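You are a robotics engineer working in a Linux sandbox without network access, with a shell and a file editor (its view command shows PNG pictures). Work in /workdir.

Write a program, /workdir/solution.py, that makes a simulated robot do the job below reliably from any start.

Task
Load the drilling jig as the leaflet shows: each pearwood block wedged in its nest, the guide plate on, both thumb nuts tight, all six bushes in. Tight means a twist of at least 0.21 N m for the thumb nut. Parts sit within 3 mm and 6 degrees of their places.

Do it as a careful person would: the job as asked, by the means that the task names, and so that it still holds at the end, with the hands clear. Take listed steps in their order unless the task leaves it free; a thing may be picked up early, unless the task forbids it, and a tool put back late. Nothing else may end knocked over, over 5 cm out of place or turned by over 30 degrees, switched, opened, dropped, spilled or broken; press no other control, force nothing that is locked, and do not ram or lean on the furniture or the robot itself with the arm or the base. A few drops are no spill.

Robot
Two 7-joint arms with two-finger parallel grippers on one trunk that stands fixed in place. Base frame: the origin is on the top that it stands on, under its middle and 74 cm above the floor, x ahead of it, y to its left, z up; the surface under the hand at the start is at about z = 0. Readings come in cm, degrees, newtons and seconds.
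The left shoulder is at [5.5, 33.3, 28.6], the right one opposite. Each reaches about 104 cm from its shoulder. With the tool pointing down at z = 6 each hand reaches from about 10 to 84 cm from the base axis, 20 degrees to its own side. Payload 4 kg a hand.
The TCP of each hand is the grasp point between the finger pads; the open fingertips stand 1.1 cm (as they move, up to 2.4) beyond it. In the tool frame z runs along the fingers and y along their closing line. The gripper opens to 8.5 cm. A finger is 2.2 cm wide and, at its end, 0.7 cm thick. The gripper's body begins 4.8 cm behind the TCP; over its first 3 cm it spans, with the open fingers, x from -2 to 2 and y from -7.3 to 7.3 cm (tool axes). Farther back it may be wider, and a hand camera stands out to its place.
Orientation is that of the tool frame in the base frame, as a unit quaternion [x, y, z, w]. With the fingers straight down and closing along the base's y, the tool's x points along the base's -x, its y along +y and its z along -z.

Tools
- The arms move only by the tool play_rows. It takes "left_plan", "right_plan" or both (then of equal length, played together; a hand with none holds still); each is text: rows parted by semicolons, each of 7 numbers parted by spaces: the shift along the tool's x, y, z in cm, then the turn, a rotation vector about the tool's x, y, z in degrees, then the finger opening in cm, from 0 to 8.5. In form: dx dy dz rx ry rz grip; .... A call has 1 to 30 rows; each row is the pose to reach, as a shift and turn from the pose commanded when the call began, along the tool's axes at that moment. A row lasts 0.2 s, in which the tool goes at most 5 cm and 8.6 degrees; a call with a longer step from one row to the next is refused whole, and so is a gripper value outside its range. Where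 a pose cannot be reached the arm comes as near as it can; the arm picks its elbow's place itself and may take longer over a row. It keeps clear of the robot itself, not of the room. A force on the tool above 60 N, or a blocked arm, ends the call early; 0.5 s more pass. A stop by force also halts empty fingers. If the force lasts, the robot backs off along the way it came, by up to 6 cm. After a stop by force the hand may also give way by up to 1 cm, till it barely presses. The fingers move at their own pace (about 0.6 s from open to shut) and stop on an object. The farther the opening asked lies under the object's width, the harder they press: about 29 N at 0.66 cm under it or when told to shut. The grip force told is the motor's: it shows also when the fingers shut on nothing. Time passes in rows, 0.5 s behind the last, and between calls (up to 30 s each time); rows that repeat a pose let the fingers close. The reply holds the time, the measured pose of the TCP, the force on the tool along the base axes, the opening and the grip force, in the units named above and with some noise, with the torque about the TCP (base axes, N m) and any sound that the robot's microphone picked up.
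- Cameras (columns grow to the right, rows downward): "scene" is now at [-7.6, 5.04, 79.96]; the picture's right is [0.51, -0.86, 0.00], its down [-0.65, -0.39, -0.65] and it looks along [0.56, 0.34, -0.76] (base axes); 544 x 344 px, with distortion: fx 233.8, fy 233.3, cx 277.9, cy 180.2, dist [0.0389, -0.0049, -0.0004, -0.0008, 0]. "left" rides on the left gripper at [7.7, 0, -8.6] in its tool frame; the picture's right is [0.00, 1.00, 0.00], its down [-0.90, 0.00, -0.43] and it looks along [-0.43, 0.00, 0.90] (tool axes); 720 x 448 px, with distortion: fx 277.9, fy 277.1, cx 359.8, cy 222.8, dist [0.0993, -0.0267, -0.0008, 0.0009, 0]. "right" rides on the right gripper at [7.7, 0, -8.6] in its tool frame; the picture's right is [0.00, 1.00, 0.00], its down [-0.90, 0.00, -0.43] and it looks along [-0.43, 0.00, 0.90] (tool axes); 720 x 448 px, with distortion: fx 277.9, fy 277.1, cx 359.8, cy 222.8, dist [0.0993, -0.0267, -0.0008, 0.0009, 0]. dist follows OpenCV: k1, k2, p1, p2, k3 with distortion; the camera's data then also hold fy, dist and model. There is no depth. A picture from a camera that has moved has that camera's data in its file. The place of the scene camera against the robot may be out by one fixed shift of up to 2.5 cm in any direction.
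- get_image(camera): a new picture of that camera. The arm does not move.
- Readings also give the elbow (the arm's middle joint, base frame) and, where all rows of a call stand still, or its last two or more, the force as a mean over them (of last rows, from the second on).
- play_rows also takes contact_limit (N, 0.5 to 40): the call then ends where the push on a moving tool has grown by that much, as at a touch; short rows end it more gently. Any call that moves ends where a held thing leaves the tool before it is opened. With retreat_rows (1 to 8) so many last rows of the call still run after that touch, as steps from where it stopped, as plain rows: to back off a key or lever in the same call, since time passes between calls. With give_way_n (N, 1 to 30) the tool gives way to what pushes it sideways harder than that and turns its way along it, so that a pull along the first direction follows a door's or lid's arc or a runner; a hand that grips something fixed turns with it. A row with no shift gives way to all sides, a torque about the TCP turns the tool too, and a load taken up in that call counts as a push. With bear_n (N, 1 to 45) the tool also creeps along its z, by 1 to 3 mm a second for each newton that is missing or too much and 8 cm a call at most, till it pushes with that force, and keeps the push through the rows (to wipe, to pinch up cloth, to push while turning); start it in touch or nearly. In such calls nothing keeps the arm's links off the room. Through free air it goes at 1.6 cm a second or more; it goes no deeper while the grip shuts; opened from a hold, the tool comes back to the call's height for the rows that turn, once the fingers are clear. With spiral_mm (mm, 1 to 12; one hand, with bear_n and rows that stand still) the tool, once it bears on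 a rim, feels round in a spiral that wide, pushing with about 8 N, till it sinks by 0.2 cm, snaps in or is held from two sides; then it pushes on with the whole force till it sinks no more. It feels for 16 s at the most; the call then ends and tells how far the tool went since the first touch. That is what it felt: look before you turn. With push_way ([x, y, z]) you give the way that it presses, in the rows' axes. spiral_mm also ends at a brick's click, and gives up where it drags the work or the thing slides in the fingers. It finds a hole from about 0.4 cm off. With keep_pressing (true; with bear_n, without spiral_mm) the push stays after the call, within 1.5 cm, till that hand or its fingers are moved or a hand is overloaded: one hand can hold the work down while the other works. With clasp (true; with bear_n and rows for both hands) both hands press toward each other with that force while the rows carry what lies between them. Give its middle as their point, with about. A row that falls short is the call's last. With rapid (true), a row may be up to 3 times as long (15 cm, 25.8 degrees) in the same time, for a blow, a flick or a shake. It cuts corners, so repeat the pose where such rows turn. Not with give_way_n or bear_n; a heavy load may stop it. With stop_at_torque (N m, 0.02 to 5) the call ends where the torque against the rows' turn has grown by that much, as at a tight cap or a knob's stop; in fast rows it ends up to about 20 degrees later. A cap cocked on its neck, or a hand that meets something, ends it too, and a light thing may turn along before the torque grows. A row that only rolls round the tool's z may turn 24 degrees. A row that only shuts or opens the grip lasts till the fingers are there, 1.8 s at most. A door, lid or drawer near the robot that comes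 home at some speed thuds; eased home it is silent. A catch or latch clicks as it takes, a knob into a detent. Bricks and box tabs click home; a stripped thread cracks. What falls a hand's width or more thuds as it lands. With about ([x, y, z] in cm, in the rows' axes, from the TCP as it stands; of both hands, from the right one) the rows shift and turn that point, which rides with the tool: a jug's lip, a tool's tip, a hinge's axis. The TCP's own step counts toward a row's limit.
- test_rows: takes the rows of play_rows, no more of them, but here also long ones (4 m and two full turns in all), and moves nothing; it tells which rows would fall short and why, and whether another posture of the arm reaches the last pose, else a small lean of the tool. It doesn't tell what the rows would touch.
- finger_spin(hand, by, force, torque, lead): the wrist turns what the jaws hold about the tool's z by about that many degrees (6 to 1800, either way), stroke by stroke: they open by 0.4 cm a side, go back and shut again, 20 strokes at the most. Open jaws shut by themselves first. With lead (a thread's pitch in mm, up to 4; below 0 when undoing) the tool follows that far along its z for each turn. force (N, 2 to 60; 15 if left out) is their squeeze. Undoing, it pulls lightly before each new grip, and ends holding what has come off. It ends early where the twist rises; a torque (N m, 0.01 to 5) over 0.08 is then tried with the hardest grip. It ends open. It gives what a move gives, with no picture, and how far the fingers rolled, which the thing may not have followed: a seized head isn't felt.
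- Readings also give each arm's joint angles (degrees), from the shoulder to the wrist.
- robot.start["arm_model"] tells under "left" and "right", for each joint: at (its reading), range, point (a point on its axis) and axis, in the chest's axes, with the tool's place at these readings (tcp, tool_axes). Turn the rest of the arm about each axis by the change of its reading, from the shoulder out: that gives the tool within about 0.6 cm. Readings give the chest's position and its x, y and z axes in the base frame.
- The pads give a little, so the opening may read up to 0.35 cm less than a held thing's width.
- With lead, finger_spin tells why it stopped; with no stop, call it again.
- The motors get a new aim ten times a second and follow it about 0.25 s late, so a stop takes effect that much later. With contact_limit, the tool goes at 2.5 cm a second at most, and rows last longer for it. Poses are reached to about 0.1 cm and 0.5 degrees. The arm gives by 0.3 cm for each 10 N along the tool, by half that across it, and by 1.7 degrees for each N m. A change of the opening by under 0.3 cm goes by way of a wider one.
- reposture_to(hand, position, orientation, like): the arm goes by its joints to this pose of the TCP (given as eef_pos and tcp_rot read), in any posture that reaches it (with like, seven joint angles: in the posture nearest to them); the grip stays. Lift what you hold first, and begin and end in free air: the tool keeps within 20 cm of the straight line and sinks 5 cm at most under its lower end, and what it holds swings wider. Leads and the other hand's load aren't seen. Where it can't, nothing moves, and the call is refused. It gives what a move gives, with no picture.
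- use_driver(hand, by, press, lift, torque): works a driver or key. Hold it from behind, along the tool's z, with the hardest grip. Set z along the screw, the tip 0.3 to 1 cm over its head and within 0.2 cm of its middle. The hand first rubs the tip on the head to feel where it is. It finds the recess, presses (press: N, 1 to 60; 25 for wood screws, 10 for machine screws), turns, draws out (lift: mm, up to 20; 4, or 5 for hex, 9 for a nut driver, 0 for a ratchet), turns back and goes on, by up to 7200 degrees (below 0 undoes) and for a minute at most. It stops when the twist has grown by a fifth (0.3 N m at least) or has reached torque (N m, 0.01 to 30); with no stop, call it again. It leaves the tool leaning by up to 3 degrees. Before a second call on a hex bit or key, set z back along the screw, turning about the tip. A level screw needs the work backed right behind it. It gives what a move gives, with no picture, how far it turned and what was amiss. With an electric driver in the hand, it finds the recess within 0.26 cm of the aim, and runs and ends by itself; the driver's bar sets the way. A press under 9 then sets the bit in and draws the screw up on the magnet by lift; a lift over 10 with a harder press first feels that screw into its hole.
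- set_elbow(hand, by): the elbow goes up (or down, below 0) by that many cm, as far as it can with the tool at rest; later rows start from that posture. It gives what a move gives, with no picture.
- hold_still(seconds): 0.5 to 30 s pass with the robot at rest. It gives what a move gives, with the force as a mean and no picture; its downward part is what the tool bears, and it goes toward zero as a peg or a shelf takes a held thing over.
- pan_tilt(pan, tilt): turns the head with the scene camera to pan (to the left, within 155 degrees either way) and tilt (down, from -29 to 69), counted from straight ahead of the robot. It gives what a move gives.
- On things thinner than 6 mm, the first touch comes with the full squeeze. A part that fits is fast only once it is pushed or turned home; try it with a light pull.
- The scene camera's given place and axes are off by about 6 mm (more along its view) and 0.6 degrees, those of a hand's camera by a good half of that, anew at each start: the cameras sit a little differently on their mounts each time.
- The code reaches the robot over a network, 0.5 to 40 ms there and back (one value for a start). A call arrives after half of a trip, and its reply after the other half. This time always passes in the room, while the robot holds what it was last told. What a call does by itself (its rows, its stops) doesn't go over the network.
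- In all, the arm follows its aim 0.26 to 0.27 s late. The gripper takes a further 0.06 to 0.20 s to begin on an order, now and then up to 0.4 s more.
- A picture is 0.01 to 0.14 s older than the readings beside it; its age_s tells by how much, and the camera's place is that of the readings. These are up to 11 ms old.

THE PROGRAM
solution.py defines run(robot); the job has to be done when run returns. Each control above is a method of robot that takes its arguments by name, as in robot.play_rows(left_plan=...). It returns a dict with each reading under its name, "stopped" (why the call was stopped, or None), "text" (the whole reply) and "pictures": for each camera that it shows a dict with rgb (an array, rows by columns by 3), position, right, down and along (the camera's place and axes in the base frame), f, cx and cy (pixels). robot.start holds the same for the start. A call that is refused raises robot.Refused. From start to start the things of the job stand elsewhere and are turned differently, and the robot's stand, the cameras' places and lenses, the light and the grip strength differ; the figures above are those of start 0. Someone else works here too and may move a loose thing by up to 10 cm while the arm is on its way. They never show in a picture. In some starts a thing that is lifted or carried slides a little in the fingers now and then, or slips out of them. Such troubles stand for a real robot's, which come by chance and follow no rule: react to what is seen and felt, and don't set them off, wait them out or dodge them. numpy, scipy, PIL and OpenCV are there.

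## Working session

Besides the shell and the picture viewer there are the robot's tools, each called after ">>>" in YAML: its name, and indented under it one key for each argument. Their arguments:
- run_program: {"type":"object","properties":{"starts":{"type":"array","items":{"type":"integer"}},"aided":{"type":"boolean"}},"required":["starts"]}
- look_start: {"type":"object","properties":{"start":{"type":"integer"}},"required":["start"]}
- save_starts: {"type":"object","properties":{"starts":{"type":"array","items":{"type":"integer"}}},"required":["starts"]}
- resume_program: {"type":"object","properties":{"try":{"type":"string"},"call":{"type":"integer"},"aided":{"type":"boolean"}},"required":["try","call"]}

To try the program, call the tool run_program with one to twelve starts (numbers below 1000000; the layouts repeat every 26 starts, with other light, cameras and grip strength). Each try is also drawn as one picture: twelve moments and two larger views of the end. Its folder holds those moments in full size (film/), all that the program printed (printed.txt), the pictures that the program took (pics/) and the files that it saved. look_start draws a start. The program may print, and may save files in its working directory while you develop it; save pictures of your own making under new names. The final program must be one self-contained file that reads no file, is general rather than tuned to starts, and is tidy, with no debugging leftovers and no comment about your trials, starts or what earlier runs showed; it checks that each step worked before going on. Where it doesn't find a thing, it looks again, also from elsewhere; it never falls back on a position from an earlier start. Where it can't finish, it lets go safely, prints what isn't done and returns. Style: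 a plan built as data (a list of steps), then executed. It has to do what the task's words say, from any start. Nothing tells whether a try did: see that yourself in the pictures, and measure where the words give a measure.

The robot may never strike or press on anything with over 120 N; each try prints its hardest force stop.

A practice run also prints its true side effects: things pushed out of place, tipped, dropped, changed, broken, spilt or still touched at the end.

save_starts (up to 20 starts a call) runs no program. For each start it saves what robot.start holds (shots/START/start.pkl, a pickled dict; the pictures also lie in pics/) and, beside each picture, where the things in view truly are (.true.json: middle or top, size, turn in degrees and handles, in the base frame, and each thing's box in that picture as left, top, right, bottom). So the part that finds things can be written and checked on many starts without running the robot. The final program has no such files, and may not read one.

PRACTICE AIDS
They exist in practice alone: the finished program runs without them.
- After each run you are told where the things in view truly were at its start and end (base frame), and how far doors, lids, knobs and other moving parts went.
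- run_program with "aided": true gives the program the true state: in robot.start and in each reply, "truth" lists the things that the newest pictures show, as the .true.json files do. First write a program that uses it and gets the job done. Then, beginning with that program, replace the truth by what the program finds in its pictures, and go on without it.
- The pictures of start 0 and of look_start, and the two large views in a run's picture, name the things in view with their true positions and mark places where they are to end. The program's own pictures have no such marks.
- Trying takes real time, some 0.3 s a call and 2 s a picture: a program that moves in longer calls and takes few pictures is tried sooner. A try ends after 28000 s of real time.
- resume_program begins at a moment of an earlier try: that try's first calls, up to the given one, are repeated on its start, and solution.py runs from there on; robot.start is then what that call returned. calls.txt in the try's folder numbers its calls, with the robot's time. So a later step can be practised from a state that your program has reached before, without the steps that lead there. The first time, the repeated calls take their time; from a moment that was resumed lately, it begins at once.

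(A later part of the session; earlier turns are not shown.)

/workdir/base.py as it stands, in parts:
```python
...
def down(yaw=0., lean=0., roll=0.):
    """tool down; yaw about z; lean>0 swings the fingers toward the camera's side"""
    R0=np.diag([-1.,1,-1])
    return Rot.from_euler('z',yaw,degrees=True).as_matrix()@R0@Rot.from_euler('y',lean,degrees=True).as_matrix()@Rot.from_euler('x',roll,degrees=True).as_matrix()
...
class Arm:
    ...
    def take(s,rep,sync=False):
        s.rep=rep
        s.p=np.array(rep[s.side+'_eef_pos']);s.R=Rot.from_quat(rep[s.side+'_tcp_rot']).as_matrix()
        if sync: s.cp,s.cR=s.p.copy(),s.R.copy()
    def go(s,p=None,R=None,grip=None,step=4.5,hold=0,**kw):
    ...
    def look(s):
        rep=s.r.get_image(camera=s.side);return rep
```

```bash
cd /workdir; ls runs/004_start8 runs/004_start8/pics; cat runs/004_start8/calls.txt | head; python3 -c "
import pickle,cv2,numpy as np
o=pickle.load(open('runs/004_start8/out.pkl','rb'))
for n,r in o:
    cv2.imwrite(f'v/{n}.png',cv2.resize(r['pictures']['left']['rgb'][...,::-1][::-1,::-1],None,fx=2,fy=2,interpolation=cv2.INTER_CUBIC))
r=o[5][1]
print(r['text'],r['taken'],{k:v for k,v in r['pictures']['left'].items() if k!='rgb'})
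print(r['truth'])
"
```

```text
runs/004_start8:
calls.txt
film
film.png
out.pkl
pics
printed.txt
solution.py

runs/004_start8/pics:
000_left.json
000_left.png
000_right.json
000_right.png
000_scene.json
000_scene.png
003_left.json
003_left.png
005_left.json
005_left.png
008_left.json
008_left.png
010_left.json
010_left.png
012_left.json
012_left.png
016_left.json
016_left.png
018_left.json
018_left.png
020_left.json
020_left.png
023_left.json
023_left.png
025_left.json
025_left.png
027_left.json
027_left.png
030_left.json
030_left.png
032_left.json
032_left.png
034_left.json
034_left.png
1 1.0 s play_rows
2 2.5 s play_rows
3 2.5 s get_image
4 4.0 s play_rows
5 4.0 s get_image
6 5.7 s play_rows
7 5.7 s get_image
8 7.6 s play_rows
9 7.6 s get_image
10 9.1 s play_rows
taken  {'position': array([28.36, 46.14, 20.83]), 'right': array([0.0027, 1.    , 0.0018]), 'down': array([ 0.9046, -0.0033,  0.4263]), 'along': array([ 4.263e-01,  5.000e-04, -9.046e-01]), 'f': 277.9, 'cx': 359.8, 'cy': 222.8, 'fy': 277.1, 'dist': array([ 0.0993, -0.0267, -0.0008,  0.0009,  0.    ]), 'model': 'radial', 'age_s': 0.035}
[{'name': 'pearwood block', 'centre': [11.4, 63.7, 2.3], 'size': [4.5, 4.5, 2.6], 'yaw': -21.0, 'tilt': 90, 'foot_top_z': [0.0, 4.5]}, {'name': 'locking wedge', 'centre': [40.0, 86.8, 2.0], 'size': [2.4, 1.0, 4.0], 'yaw': 1.0, 'tilt': 0, 'foot_top_z': [0.0, 4.0]}, {'name': 'pearwood block', 'centre': [7.1, 70.6, 1.3], 'size': [4.5, 4.5, 2.6], 'yaw': 50.0, 'tilt': 0, 'foot_top_z': [0.0, 2.6]}, {'name': 'locking wedge', 'centre': [29.0, 68.5, 2.0], 'size': [2.4, 1.0, 4.0], 'yaw': 77.0, 'tilt': 0, 'foot_top_z': [0.0, 4.0]}, {'name': 'pearwood block', 'centre': [36.5, 95.5, 1.3], 'size': [4.5, 4.5, 2.6], 'yaw': -89.0, 'tilt': 0, 'foot_top_z': [0.0, 2.6]}, {'name': 'locking wedge',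 'centre': [20.8, 74.6, 2.0], 'size': [2.4, 1.0, 4.0], 'yaw': -108.0, 'tilt': 0, 'foot_top_z': [0.0, 4.0]}, {'name': 'pearwood block', 'centre': [24.2, 68.1, 2.3], 'size': [4.5, 4.5, 2.6], 'yaw': -60.0, 'tilt': 90, 'foot_top_z': [0.0, 4.5]}, {'name': 'locking wedge', 'centre': [44.8, 57.9, 2.0], 'size': [2.4, 1.0, 4.0], 'yaw': -82.0, 'tilt': 0, 'foot_top_z': [0.0, 4.0]}, {'name': 'guide plate', 'centre': [22.1, 46.0, 1.7], 'size': [31.6, 3.8, 1.0], 'yaw': -90.0, 'tilt': 0, 'foot_top_z': [1.2, 2.2]}, {'name': 'small drill bush', 'centre': [23.0, 27.0, 1.1], 'size': [1.6, 1.6, 2.2], 'yaw': 148.0, 'tilt': 0, 'foot_top_z': [0.0, 2.2]}, {'name': 'small drill bush', 'centre': [31.9, 32.4, 1.9], 'size': [1.6, 1.6, 2.2], 'yaw': -164.0, 'tilt': 0, 'foot_top_z': [0.8, 3.0]}, {'name': 'small drill bush', 'centre': [18.3, 21.5, 1.1], 'size': [1.6, 1.6, 2.2], 'yaw': -30.0, 'tilt': 0, 'foot_top_z': [0.0, 2.2]}, {'name': 'small drill bush', 'centre': [44.0, 50.2, 1.1], 'size': [1.6, 1.6, 2.2], 'yaw': 106.0, 'tilt': 0, 'foot_top_z': [0.0, 2.2]}, {'name': 'large drill bush', 'centre': [43.2, 35.1, 1.1], 'size': [3.0, 2.9, 2.2], 'yaw': 56.0, 'tilt': 0, 'foot_top_z': [0.0, 2.2]}, {'name': 'large drill bush', 'centre': [44.4, 28.5, 1.1], 'size': [3.0, 2.9, 2.2], 'yaw': 132.0, 'tilt': 0, 'foot_top_z': [0.0, 2.2]}, {'name': 'thumb nut', 'centre': [31.4, 23.6, 2.1], 'size': [2.8, 2.8, 1.5], 'yaw': -104.0, 'tilt': 0, 'foot_top_z': [1.3, 2.8]}]
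```

View /workdir/v/leaf.png

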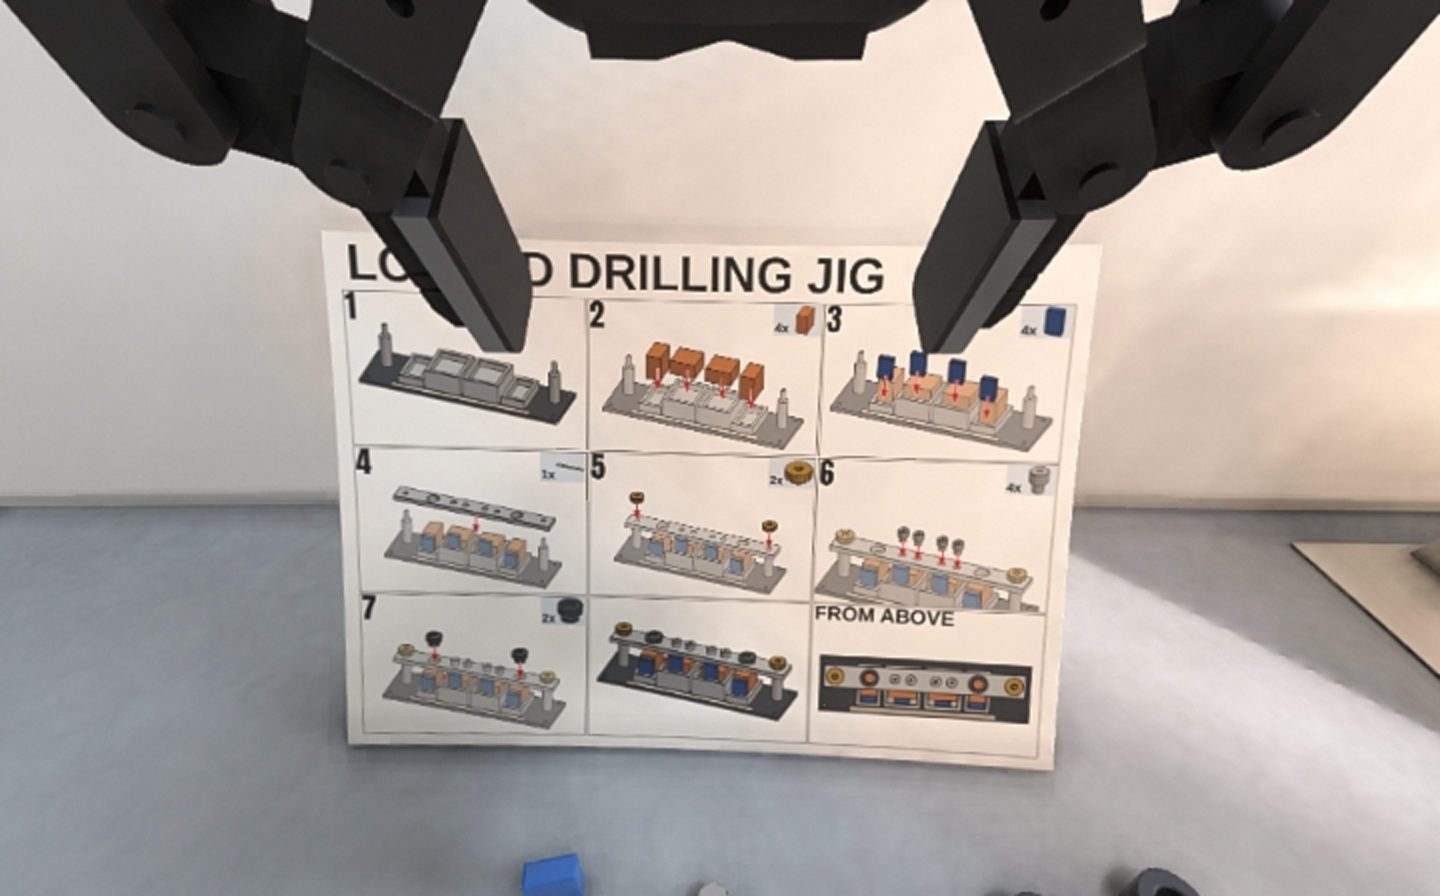

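View /workdir/v/jig.png

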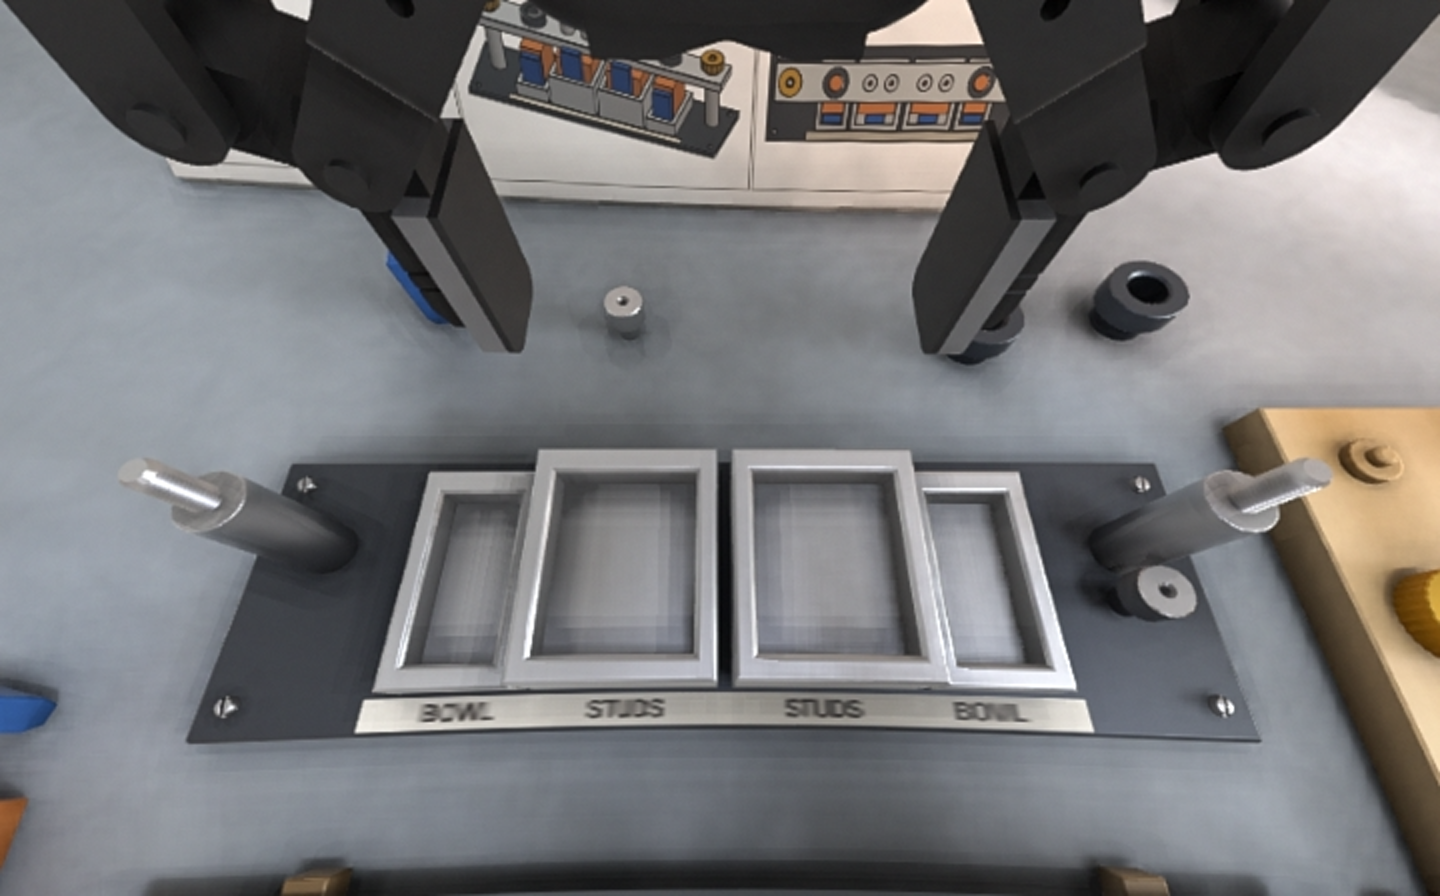

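View /workdir/v/leaf4.png

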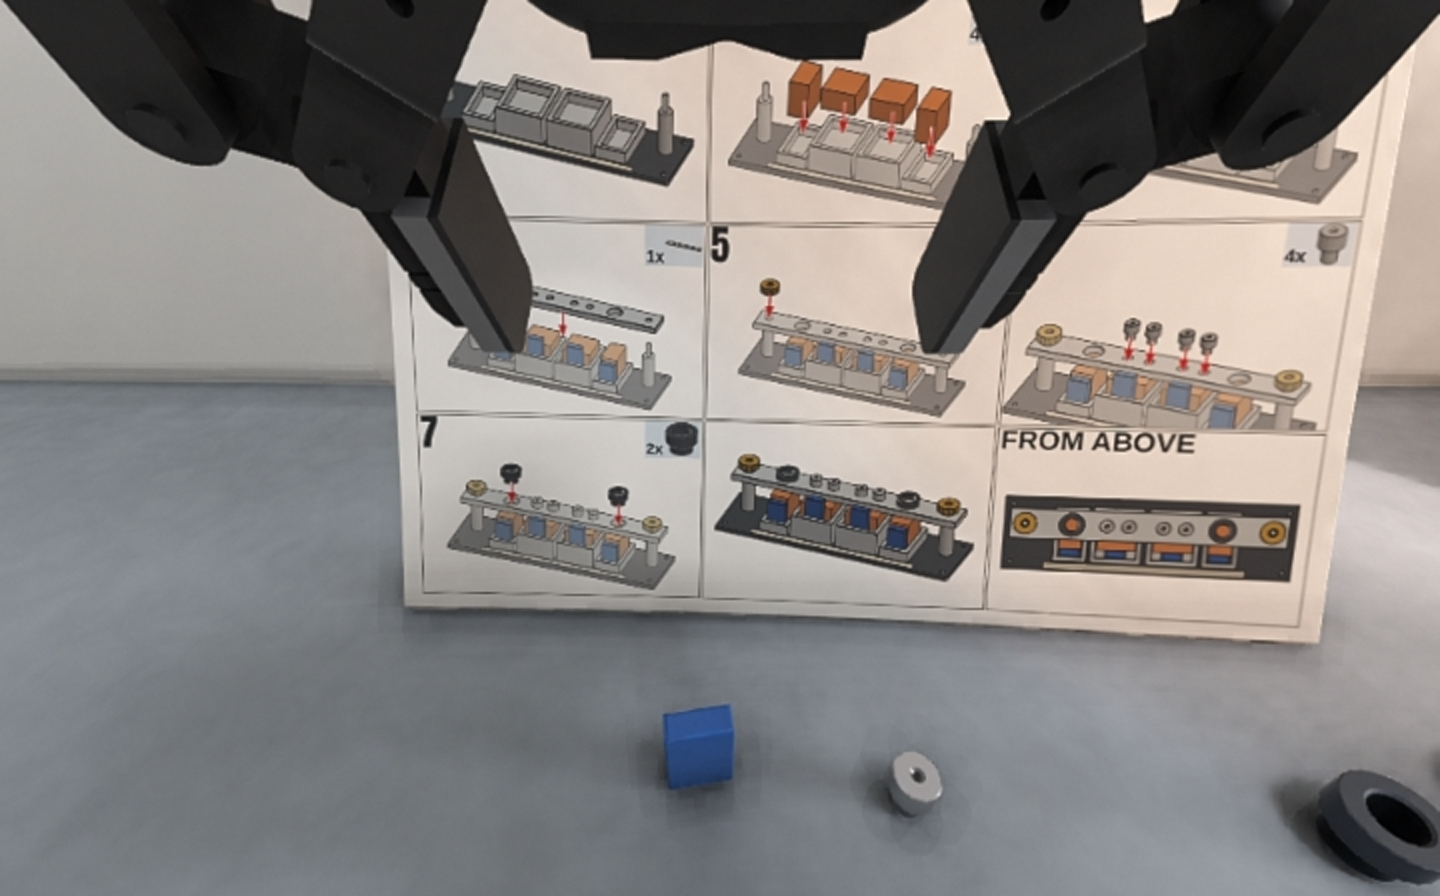

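View /workdir/v/leaf5.png

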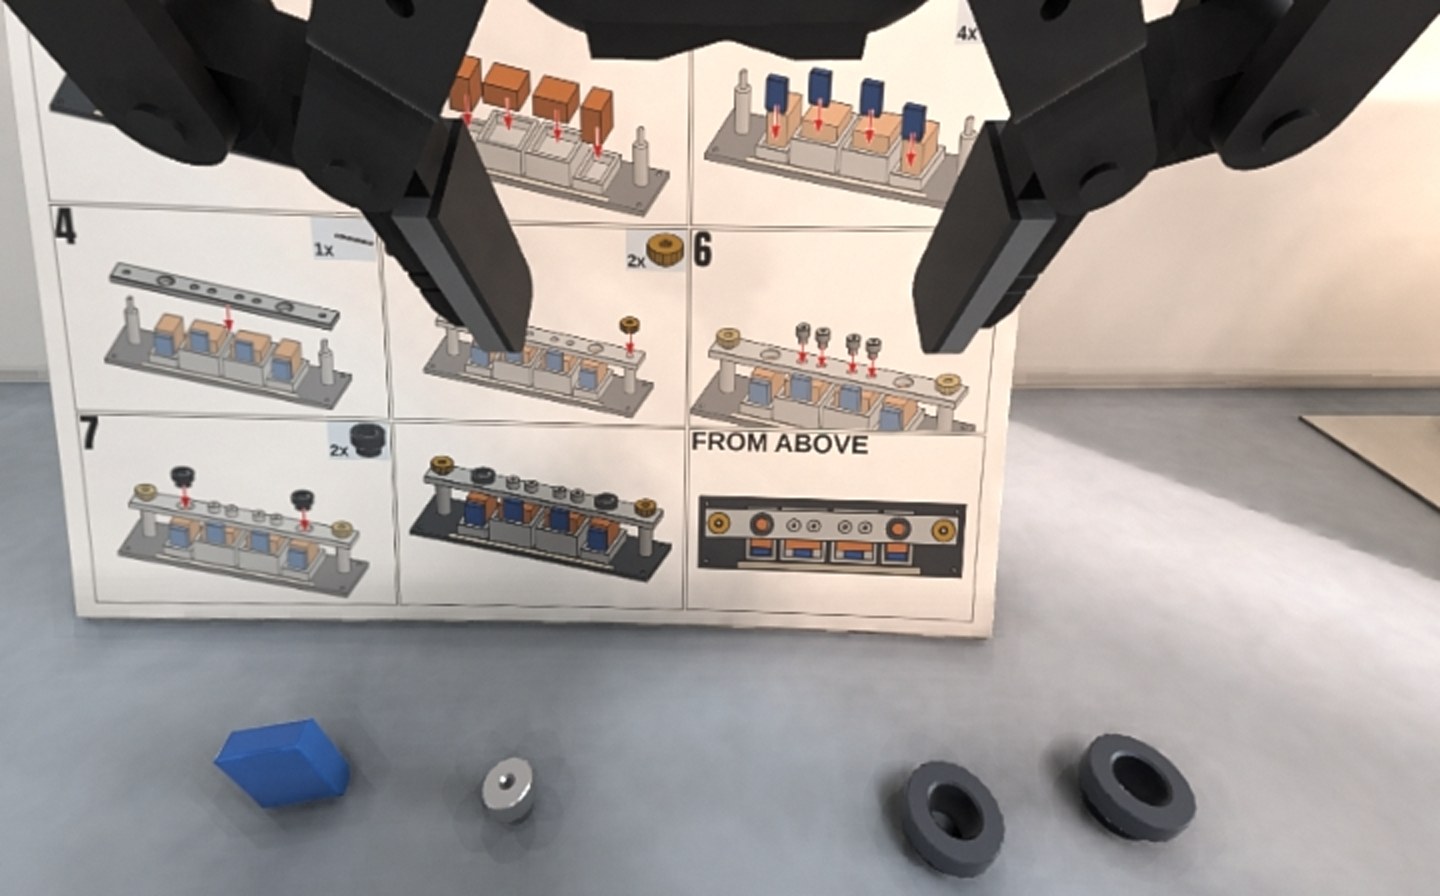

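View /workdir/v/leaf3.png

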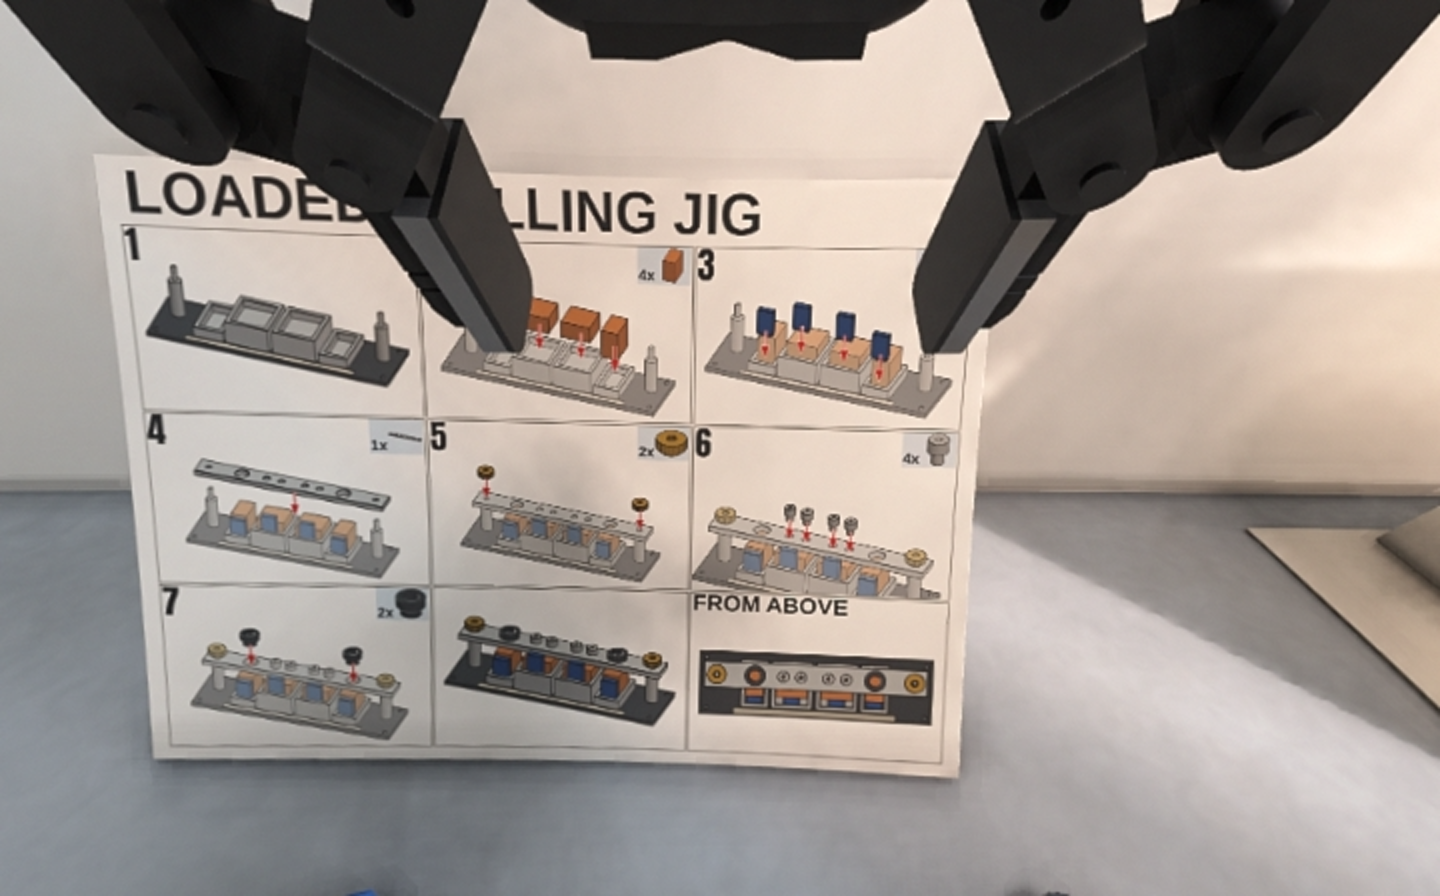

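View /workdir/v/jig4.png

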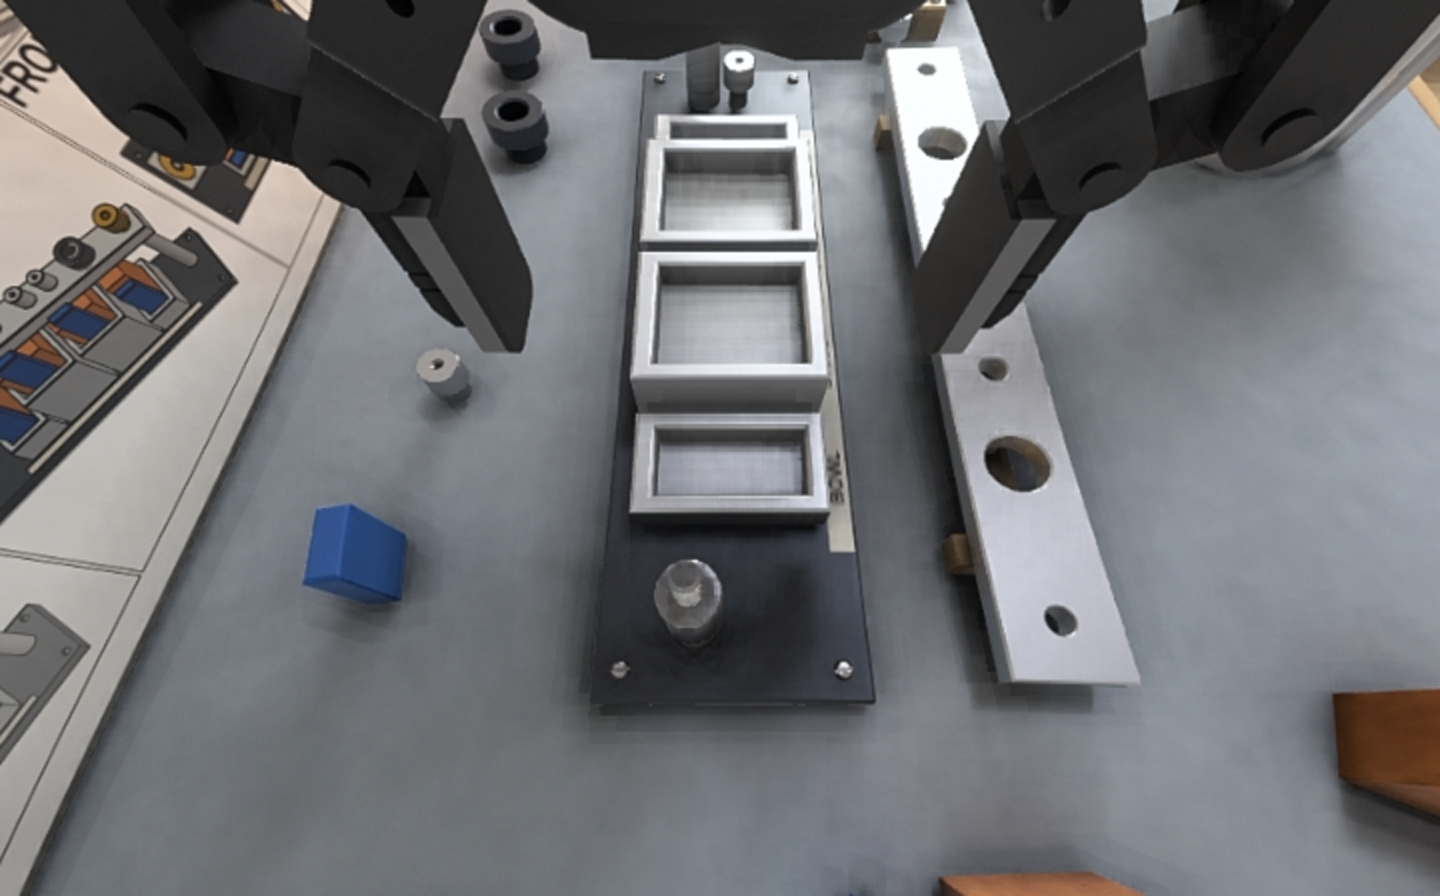

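View /workdir/v/plate.png

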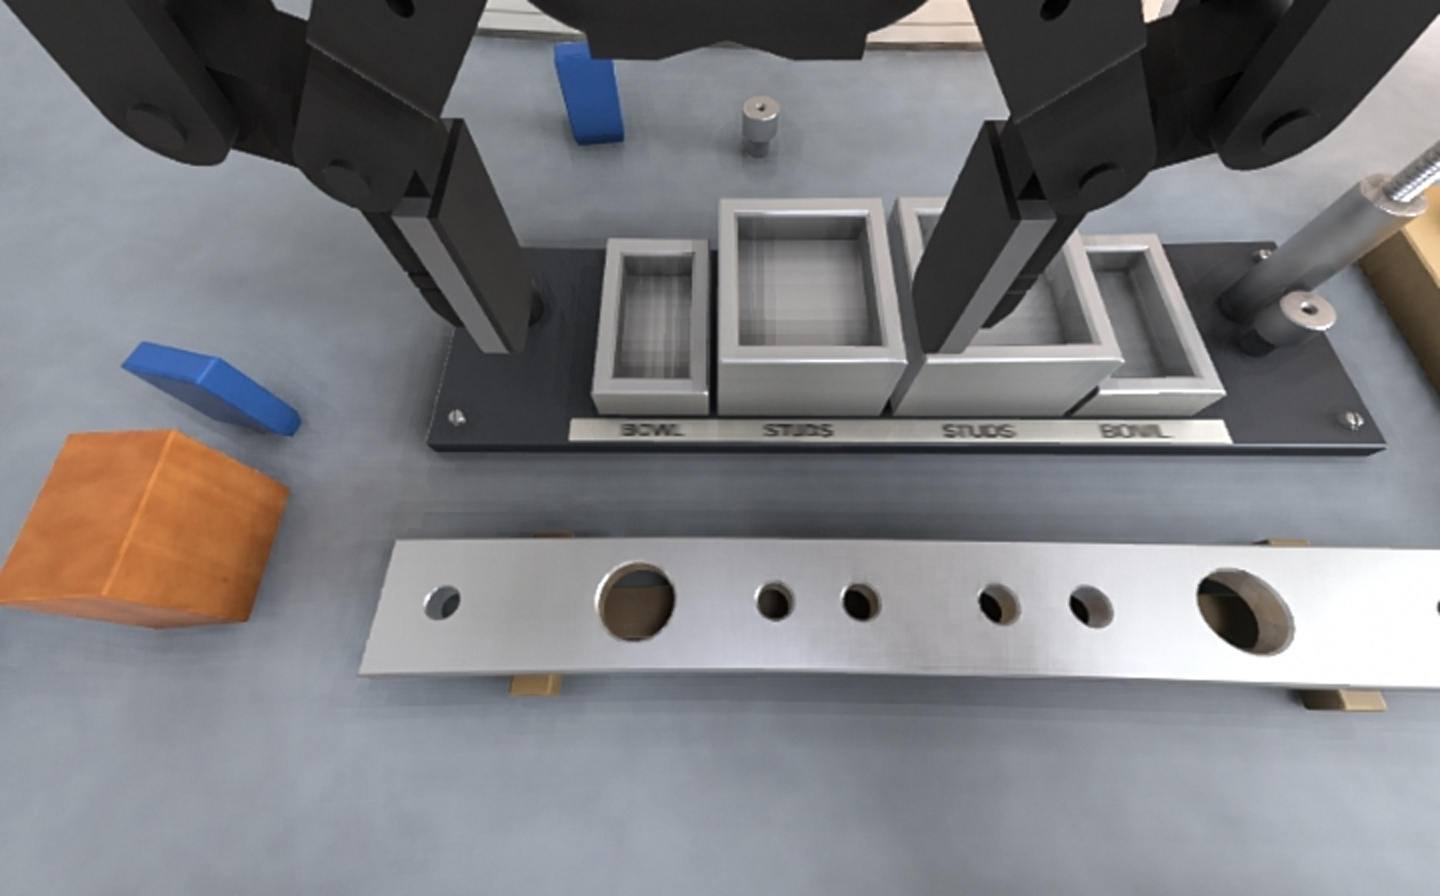

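View /workdir/v/board.png

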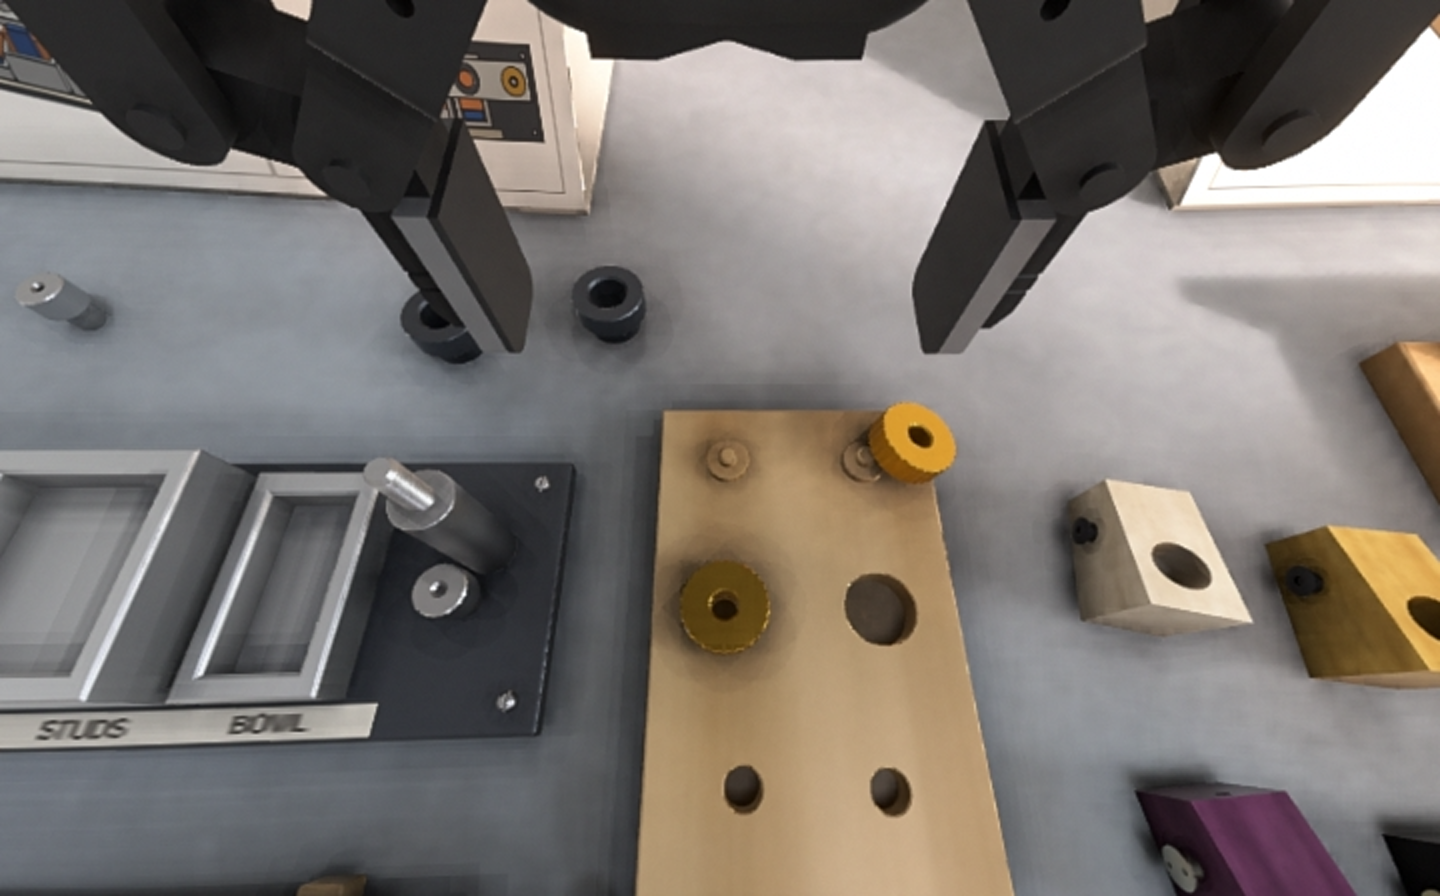

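View /workdir/v/blk.png

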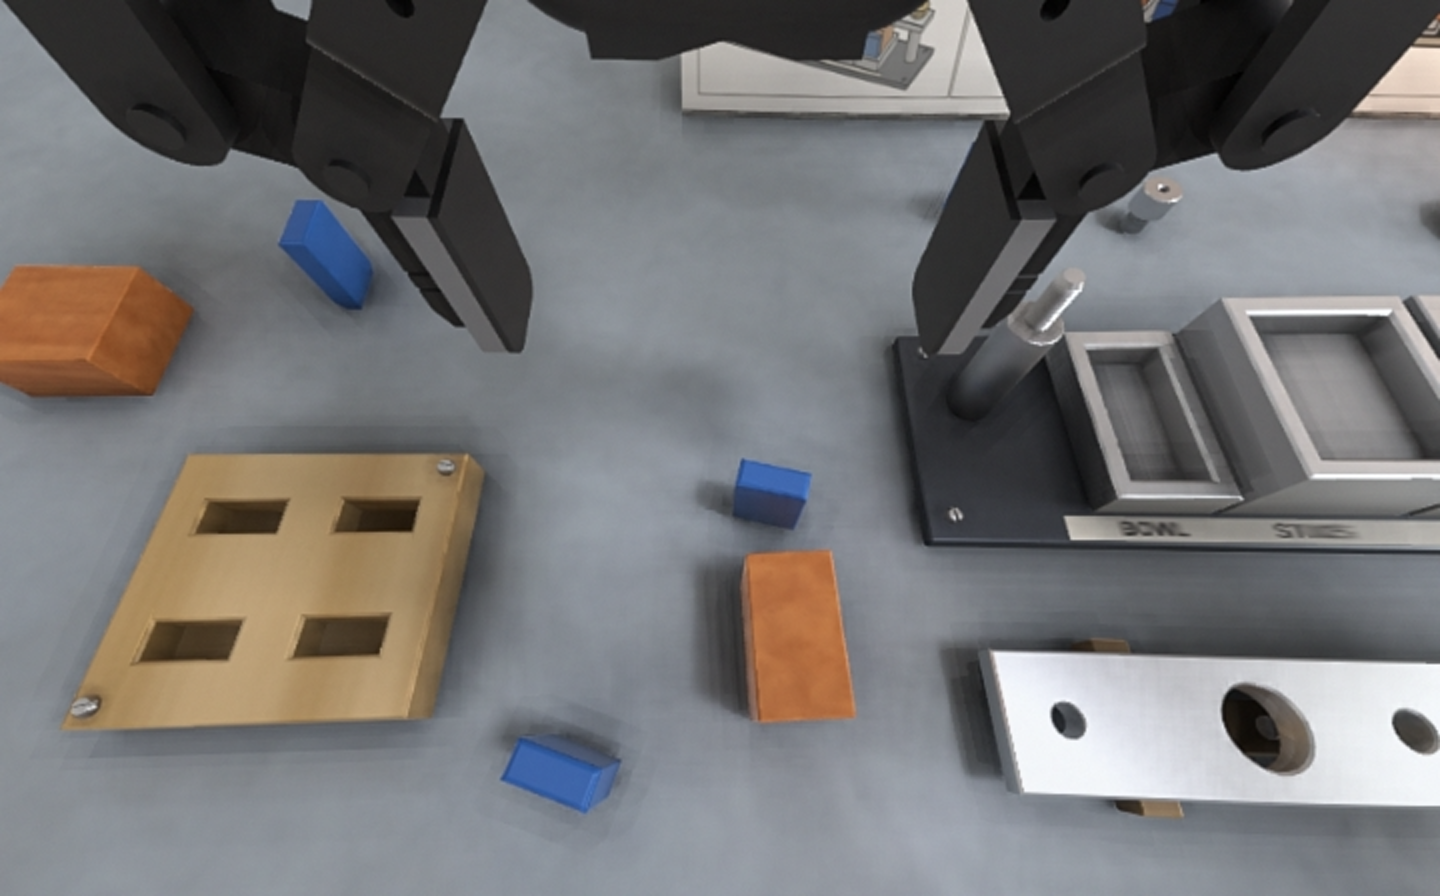

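```bash
cd /workdir; cat > tri0.py <<'E'
import pickle,cv2,numpy as np
from scipy.optimize import least_squares
from scipy.spatial.transform import Rotation as Rot
o=dict((n,r['pictures']['left']) for n,r in pickle.load(open('runs/004_start8/out.pkl','rb')))
def proj(n,P,c):
    p=o[n];R=np.array([p['right'],p['down'],p['along']]).T
    t=p['position']+R@c[:3];R=R@Rot.from_rotvec(c[3:]).as_matrix()
    q=(P-t)@R;x,y=q[0]/q[2],q[1]/q[2];k1,k2,p1,p2,_=p['dist'];r=x*x+y*y;g=1+k1*r+k2*r*r
    u=p['f']*(x*g+2*p1*x*y+p2*(r+2*x*x))+p['cx'];v=p['fy']*(y*g+p1*(r+2*y*y)+2*p2*x*y)+p['cy']
    return np.array([(719-u)*2+.5,(447-v)*2+.5])
obs={
'baseNL':{'jig':(188,742),'plate':(427,443),'jig4':(875,701),'blk':(923,543)},
'baseFL':{'jig':(291,464),'jig4':(591,702),'blk':(897,338)},
'baseNR':{'jig':(1260,741),'plate':(1386,447),'board':(541,735)},
'baseFR':{'jig':(1156,463),'plate':(1275,241),'board':(575,464),'jig4':(643,70)},
'scrNL':{'jig':(225,707),'plate':(457,417),'jig4':(843,669),'blk':(954,514)},
'scrNR':{'jig':(1222,706),'plate':(1352,420),'jig4':(794,78),'board':(506,702)},
'scrFR':{'jig':(1142,484),'jig4':(660,78),'board':(542,483)},
'n2FL':{'jig':(538,450),'plate':(720,199),'jig4':(631,378),'blk':(1224,298)},
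'n2FR':{'jig':(717,449),'plate':(882,198),'jig4':(638,252),'blk':(1406,296)},
'n2NL':{'jig':(503,684),'plate':(719,361),'jig4':(828,377),'blk':(1310,477)},
'n2NR':{'jig':(716,684),'plate':(905,361),'jig4':(818,252)},
'n1FL':{'jig':(430,472),'plate':(607,239),'jig4':(629,513),'blk':(1066,333)},
'n1NL':{'jig':(374,691),'plate':(593,394),'jig4':(829,512),'blk':(1116,498)},
'n1NR':{'plate':(709,394),'jig4':(821,413),'blk':(1241,499)},
'n2iFL':{'jig':(553,469),'plate':(735,212),'jig4':(653,365)},
'n2iNR':{'jig':(699,657),'plate':(886,345),'jig4':(803,262)},
'n2iNL':{'jig':(527,657),'plate':(735,345),'jig4':(811,365)},
'n2floorFL':{'jig':(565,482),'plate':(739,239)},
'n1iFL':{'plate':(619,253),'jig4':(651,497),'jig':(440,490)},
'n1iNL':{'plate':(610,379),'jig4':(811,497),'jig':(398,666)},
'n1floorFL':{'plate':(625,276),'jig':(457,503)},
'studL':{'jig':(134,472),'blk':(1073,277),'jig4':(686,574)},
'studR':{'jig':(1314,472),'board':(379,472)},
'shL':{'jig':(209,501),'blk':(1035,325),'jig4':(688,592)},
'shR':{'jig':(1240,501),'board':(421,500),'plate':(1396,195)},
'plFL':{'plate':(397,541),'jig4':(1008,683),'blk':(988,650)},
'plNL':{'plate':(360,674),'jig4':(1139,683),'blk':(1021,792)},
'h1':{'plate':(442,603),'jig4':(1061,620),'blk':(1068,720)},
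'h2':{'plate':(636,601),'jig4':(1018,463),'blk':(1267,728)},
'h3':{'plate':(775,601),'jig4':(993,368),'blk':(1416,731)},
'bushS':{'jig':(623,300),'plate':(761,107),'jig4':(437,364),'board':(38,288),'blk':(1163,188),'leaf4':(917,775),'leaf5':(507,779)},
'peg':{'jig':(1383,457),'board':(728,457)},
'brdFL':{'jig':(1260,408),'board':(665,410)},
}
ks=list(obs)
def res(x):
    c=x[:6];r=[c[:3]/.3,c[3:]/.006]
    for i,k in enumerate(ks):
        for n,uv in obs[k].items(): r.append((proj(n,x[6+3*i:9+3*i],c)-uv)/1.5)
    r.append([(x[6+3*ks.index(k)+2]-2.2)/.03 for k in ('bushS','plFL','plNL')])
    return np.concatenate(r)
s=least_squares(res,np.r_[np.zeros(6),np.tile([33,46,2],len(ks))],loss='soft_l1')
print(s.x[:3],np.degrees(s.x[3:6]),np.std(s.fun))
for i,k in enumerate(ks):print(k,np.round(s.x[6+3*i:9+3*i],2))
E
python3 tri0.py
```

```text
[ 0.07824334 -0.00460277 -0.35069982] [ 0.2189597  -0.05043688 -0.17564828] 0.6863272445495362
baseNL [27.81 62.5   0.69]
baseFL [37.05 62.47  0.83]
baseNR [27.83 29.45  0.62]
baseFR [37.14 29.48  0.77]
scrNL [28.78 61.53  1.06]
scrNR [28.74 30.55  1.05]
scrFR [36.15 30.52  1.07]
n2FL [36.   52.16  4.36]
n2FR [36.   46.28  4.39]
n2NL [29.03 52.13  4.31]
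n2NR [28.96 46.33  4.34]
n1FL [36.05 56.52  2.4 ]
n1NL [29.01 56.52  2.33]
n1NR [29.03 52.52  2.35]
n2iFL [35.3  51.6   4.38]
n2iNR [29.61 46.83  4.33]
n2iNL [29.65 51.61  4.31]
n2floorFL [35.27 51.45  3.27]
n1iFL [35.33 56.    2.44]
n1iNL [29.63 55.96  2.38]
n1floorFL [35.34 55.98  1.14]
studL [33.68 60.03  8.14]
studR [33.7  32.05  8.09]
shL [33.7  60.03  6.04]
shR [33.69 32.03  6.07]
plFL [23.96 61.85  2.18]
plNL [20.26 61.79  2.2 ]
h1 [22.07 60.04  2.3 ]
h2 [22.05 54.55  2.27]
h3 [22.07 50.47  2.26]
bushS [44.01 50.29  2.24]
peg [36.64 23.5   2.47]
brdFL [38.96 25.95  1.78]
```

View /workdir/runs/004_start8/film.png

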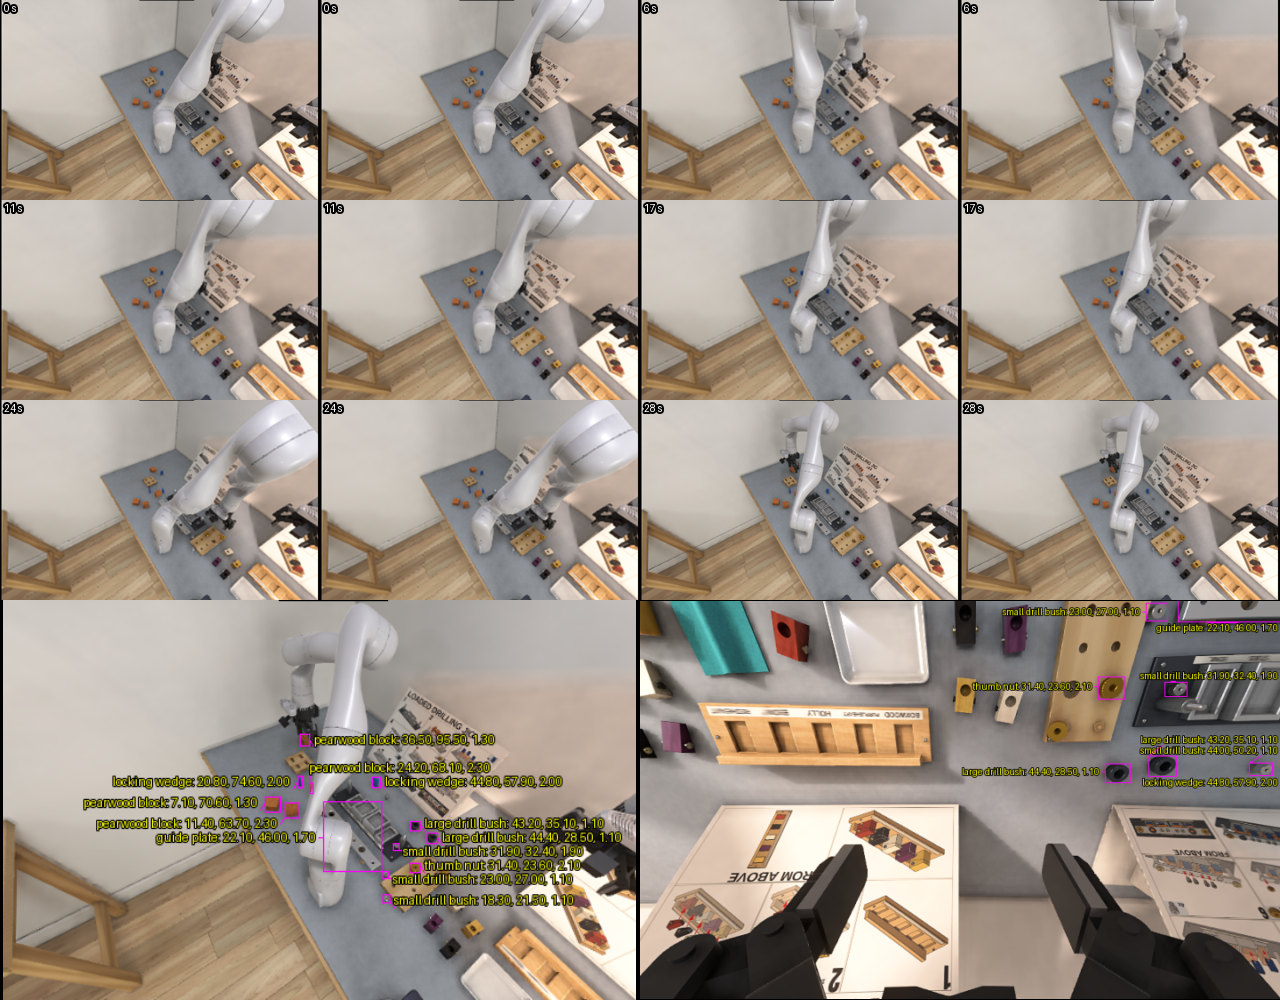

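```bash
cd /workdir; cat > ex2.py <<'E'
def run(robot):
    L=Arm(robot,'left');Rr=Arm(robot,'right');out=[]
    def err(t):
        print(t,np.round(L.p-L.cp,2),np.round(Rot.from_matrix(L.R@L.cR.T).as_rotvec(degrees=True),2),L.rep['left_joint angles'],L.rep['left_contact_force'],L.rep['left_opening'],L.rep['left_gripper_force'])
    L.go([L.p[0],L.p[1],36])
    L.go([36,46,14],down(0));err('a')
    for i in range(3):
        L.take(robot.hold_still(seconds=.5));err('hold')
    L.take(robot.hold_still(seconds=3));err('hold3')
    for i in range(6):
        L.go(L.cp+[.05,0,0]);err('step')
    for i in range(6):
        L.go(L.cp-[.05,0,0]);err('back')
    Rm=np.array([[0,0,1],[1,0,0],[0,1,0]]).T
    rep=robot.reposture_to(hand='right',position=[36,-5,27],orientation=list(Rot.from_matrix(Rm).as_quat()))
    Rr.take(rep,True);print(rep['text'])
    Rr.go([36,0,24],Rm)
    def both(n):
        out.append((n,Rr.look(),L.rep))
    for g in (8.5,4.5,2,0):
        L.go([36,22,24],down(-90),grip=g,hold=4);err('g');both('grip%g'%g)
        out.append(('own%g'%g,L.look(),L.rep))
    L.go([36,22,24],down(0),grip=8.5,hold=4);both('side85')
    L.go([36,22,24],down(0),grip=2,hold=4);both('side2')
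    L.go([36,22,24],down(90),grip=2,hold=4);both('cam')
    for n,p,yaw,w,z in [('wedge',[44.8,57.9],8,2.4,4.6),('small',[44.0,50.2],0,1.6,3.1),('large',[43.2,35.1],-90,3,3.1),('nut',[31.4,23.6],-90,2.8,3.9)]:
        Rr.go([36,0,24],Rm)
        L.go([L.cp[0],L.cp[1],24])
        L.go([*p,16],down(yaw),grip=w+1.5)
        L.go([*p,z+2],hold=2);err('above')
        L.go([*p,z],hold=2,step=1);err('at')
        L.go(grip=0);err('shut')
        out.append((n+'_own0',L.look(),L.rep))
        L.go([*p,24]);err('lift')
        L.go([36,20,27],down(0),hold=1)
        out.append((n+'_own',L.look(),L.rep))
        Rr.go([36,20,18.5],Rm,hold=2)
        both(n+'0')
        L.go(R=down(-90),hold=2);both(n+'90')
        Rr.go([36,0,24],Rm)
        L.go([*p,16],down(yaw));L.go([*p,z+1]);L.go([*p,z],step=.5,hold=1);err('down');L.go(grip=w+1.5)
    L.go([L.cp[0],L.cp[1],24])
    pickle.dump(out,open('out.pkl','wb'))
E
cat base.py ex2.py > solution.py; python3 -c "
import pickle
o=pickle.load(open('runs/004_start8/out.pkl','rb'))
for n,r in o: print(n,[(t['centre']) for t in r['truth'] if 'nut' in t['name']],len(r['truth']))
"
```

```text
leaf [[31.4, 23.6, 2.1]] 16
leaf2 [[31.4, 23.6, 2.1]] 16
leaf3 [[31.4, 23.6, 2.1]] 16
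leaf4 [[31.4, 23.6, 2.1]] 16
leaf5 [[31.4, 23.6, 2.1]] 16
jig [[31.4, 23.6, 2.1]] 16
jig2 [[31.4, 23.6, 2.1]] 16
jig3 [[31.4, 23.6, 2.1]] 16
jig4 [[31.4, 23.6, 2.1]] 16
jig5 [[31.4, 23.6, 2.1]] 16
plate [[31.4, 23.6, 2.1]] 16
board [[31.4, 23.6, 2.1]] 16
blk [[31.4, 23.6, 2.1]] 16
blk2 [[31.4, 23.6, 2.1]] 16
```

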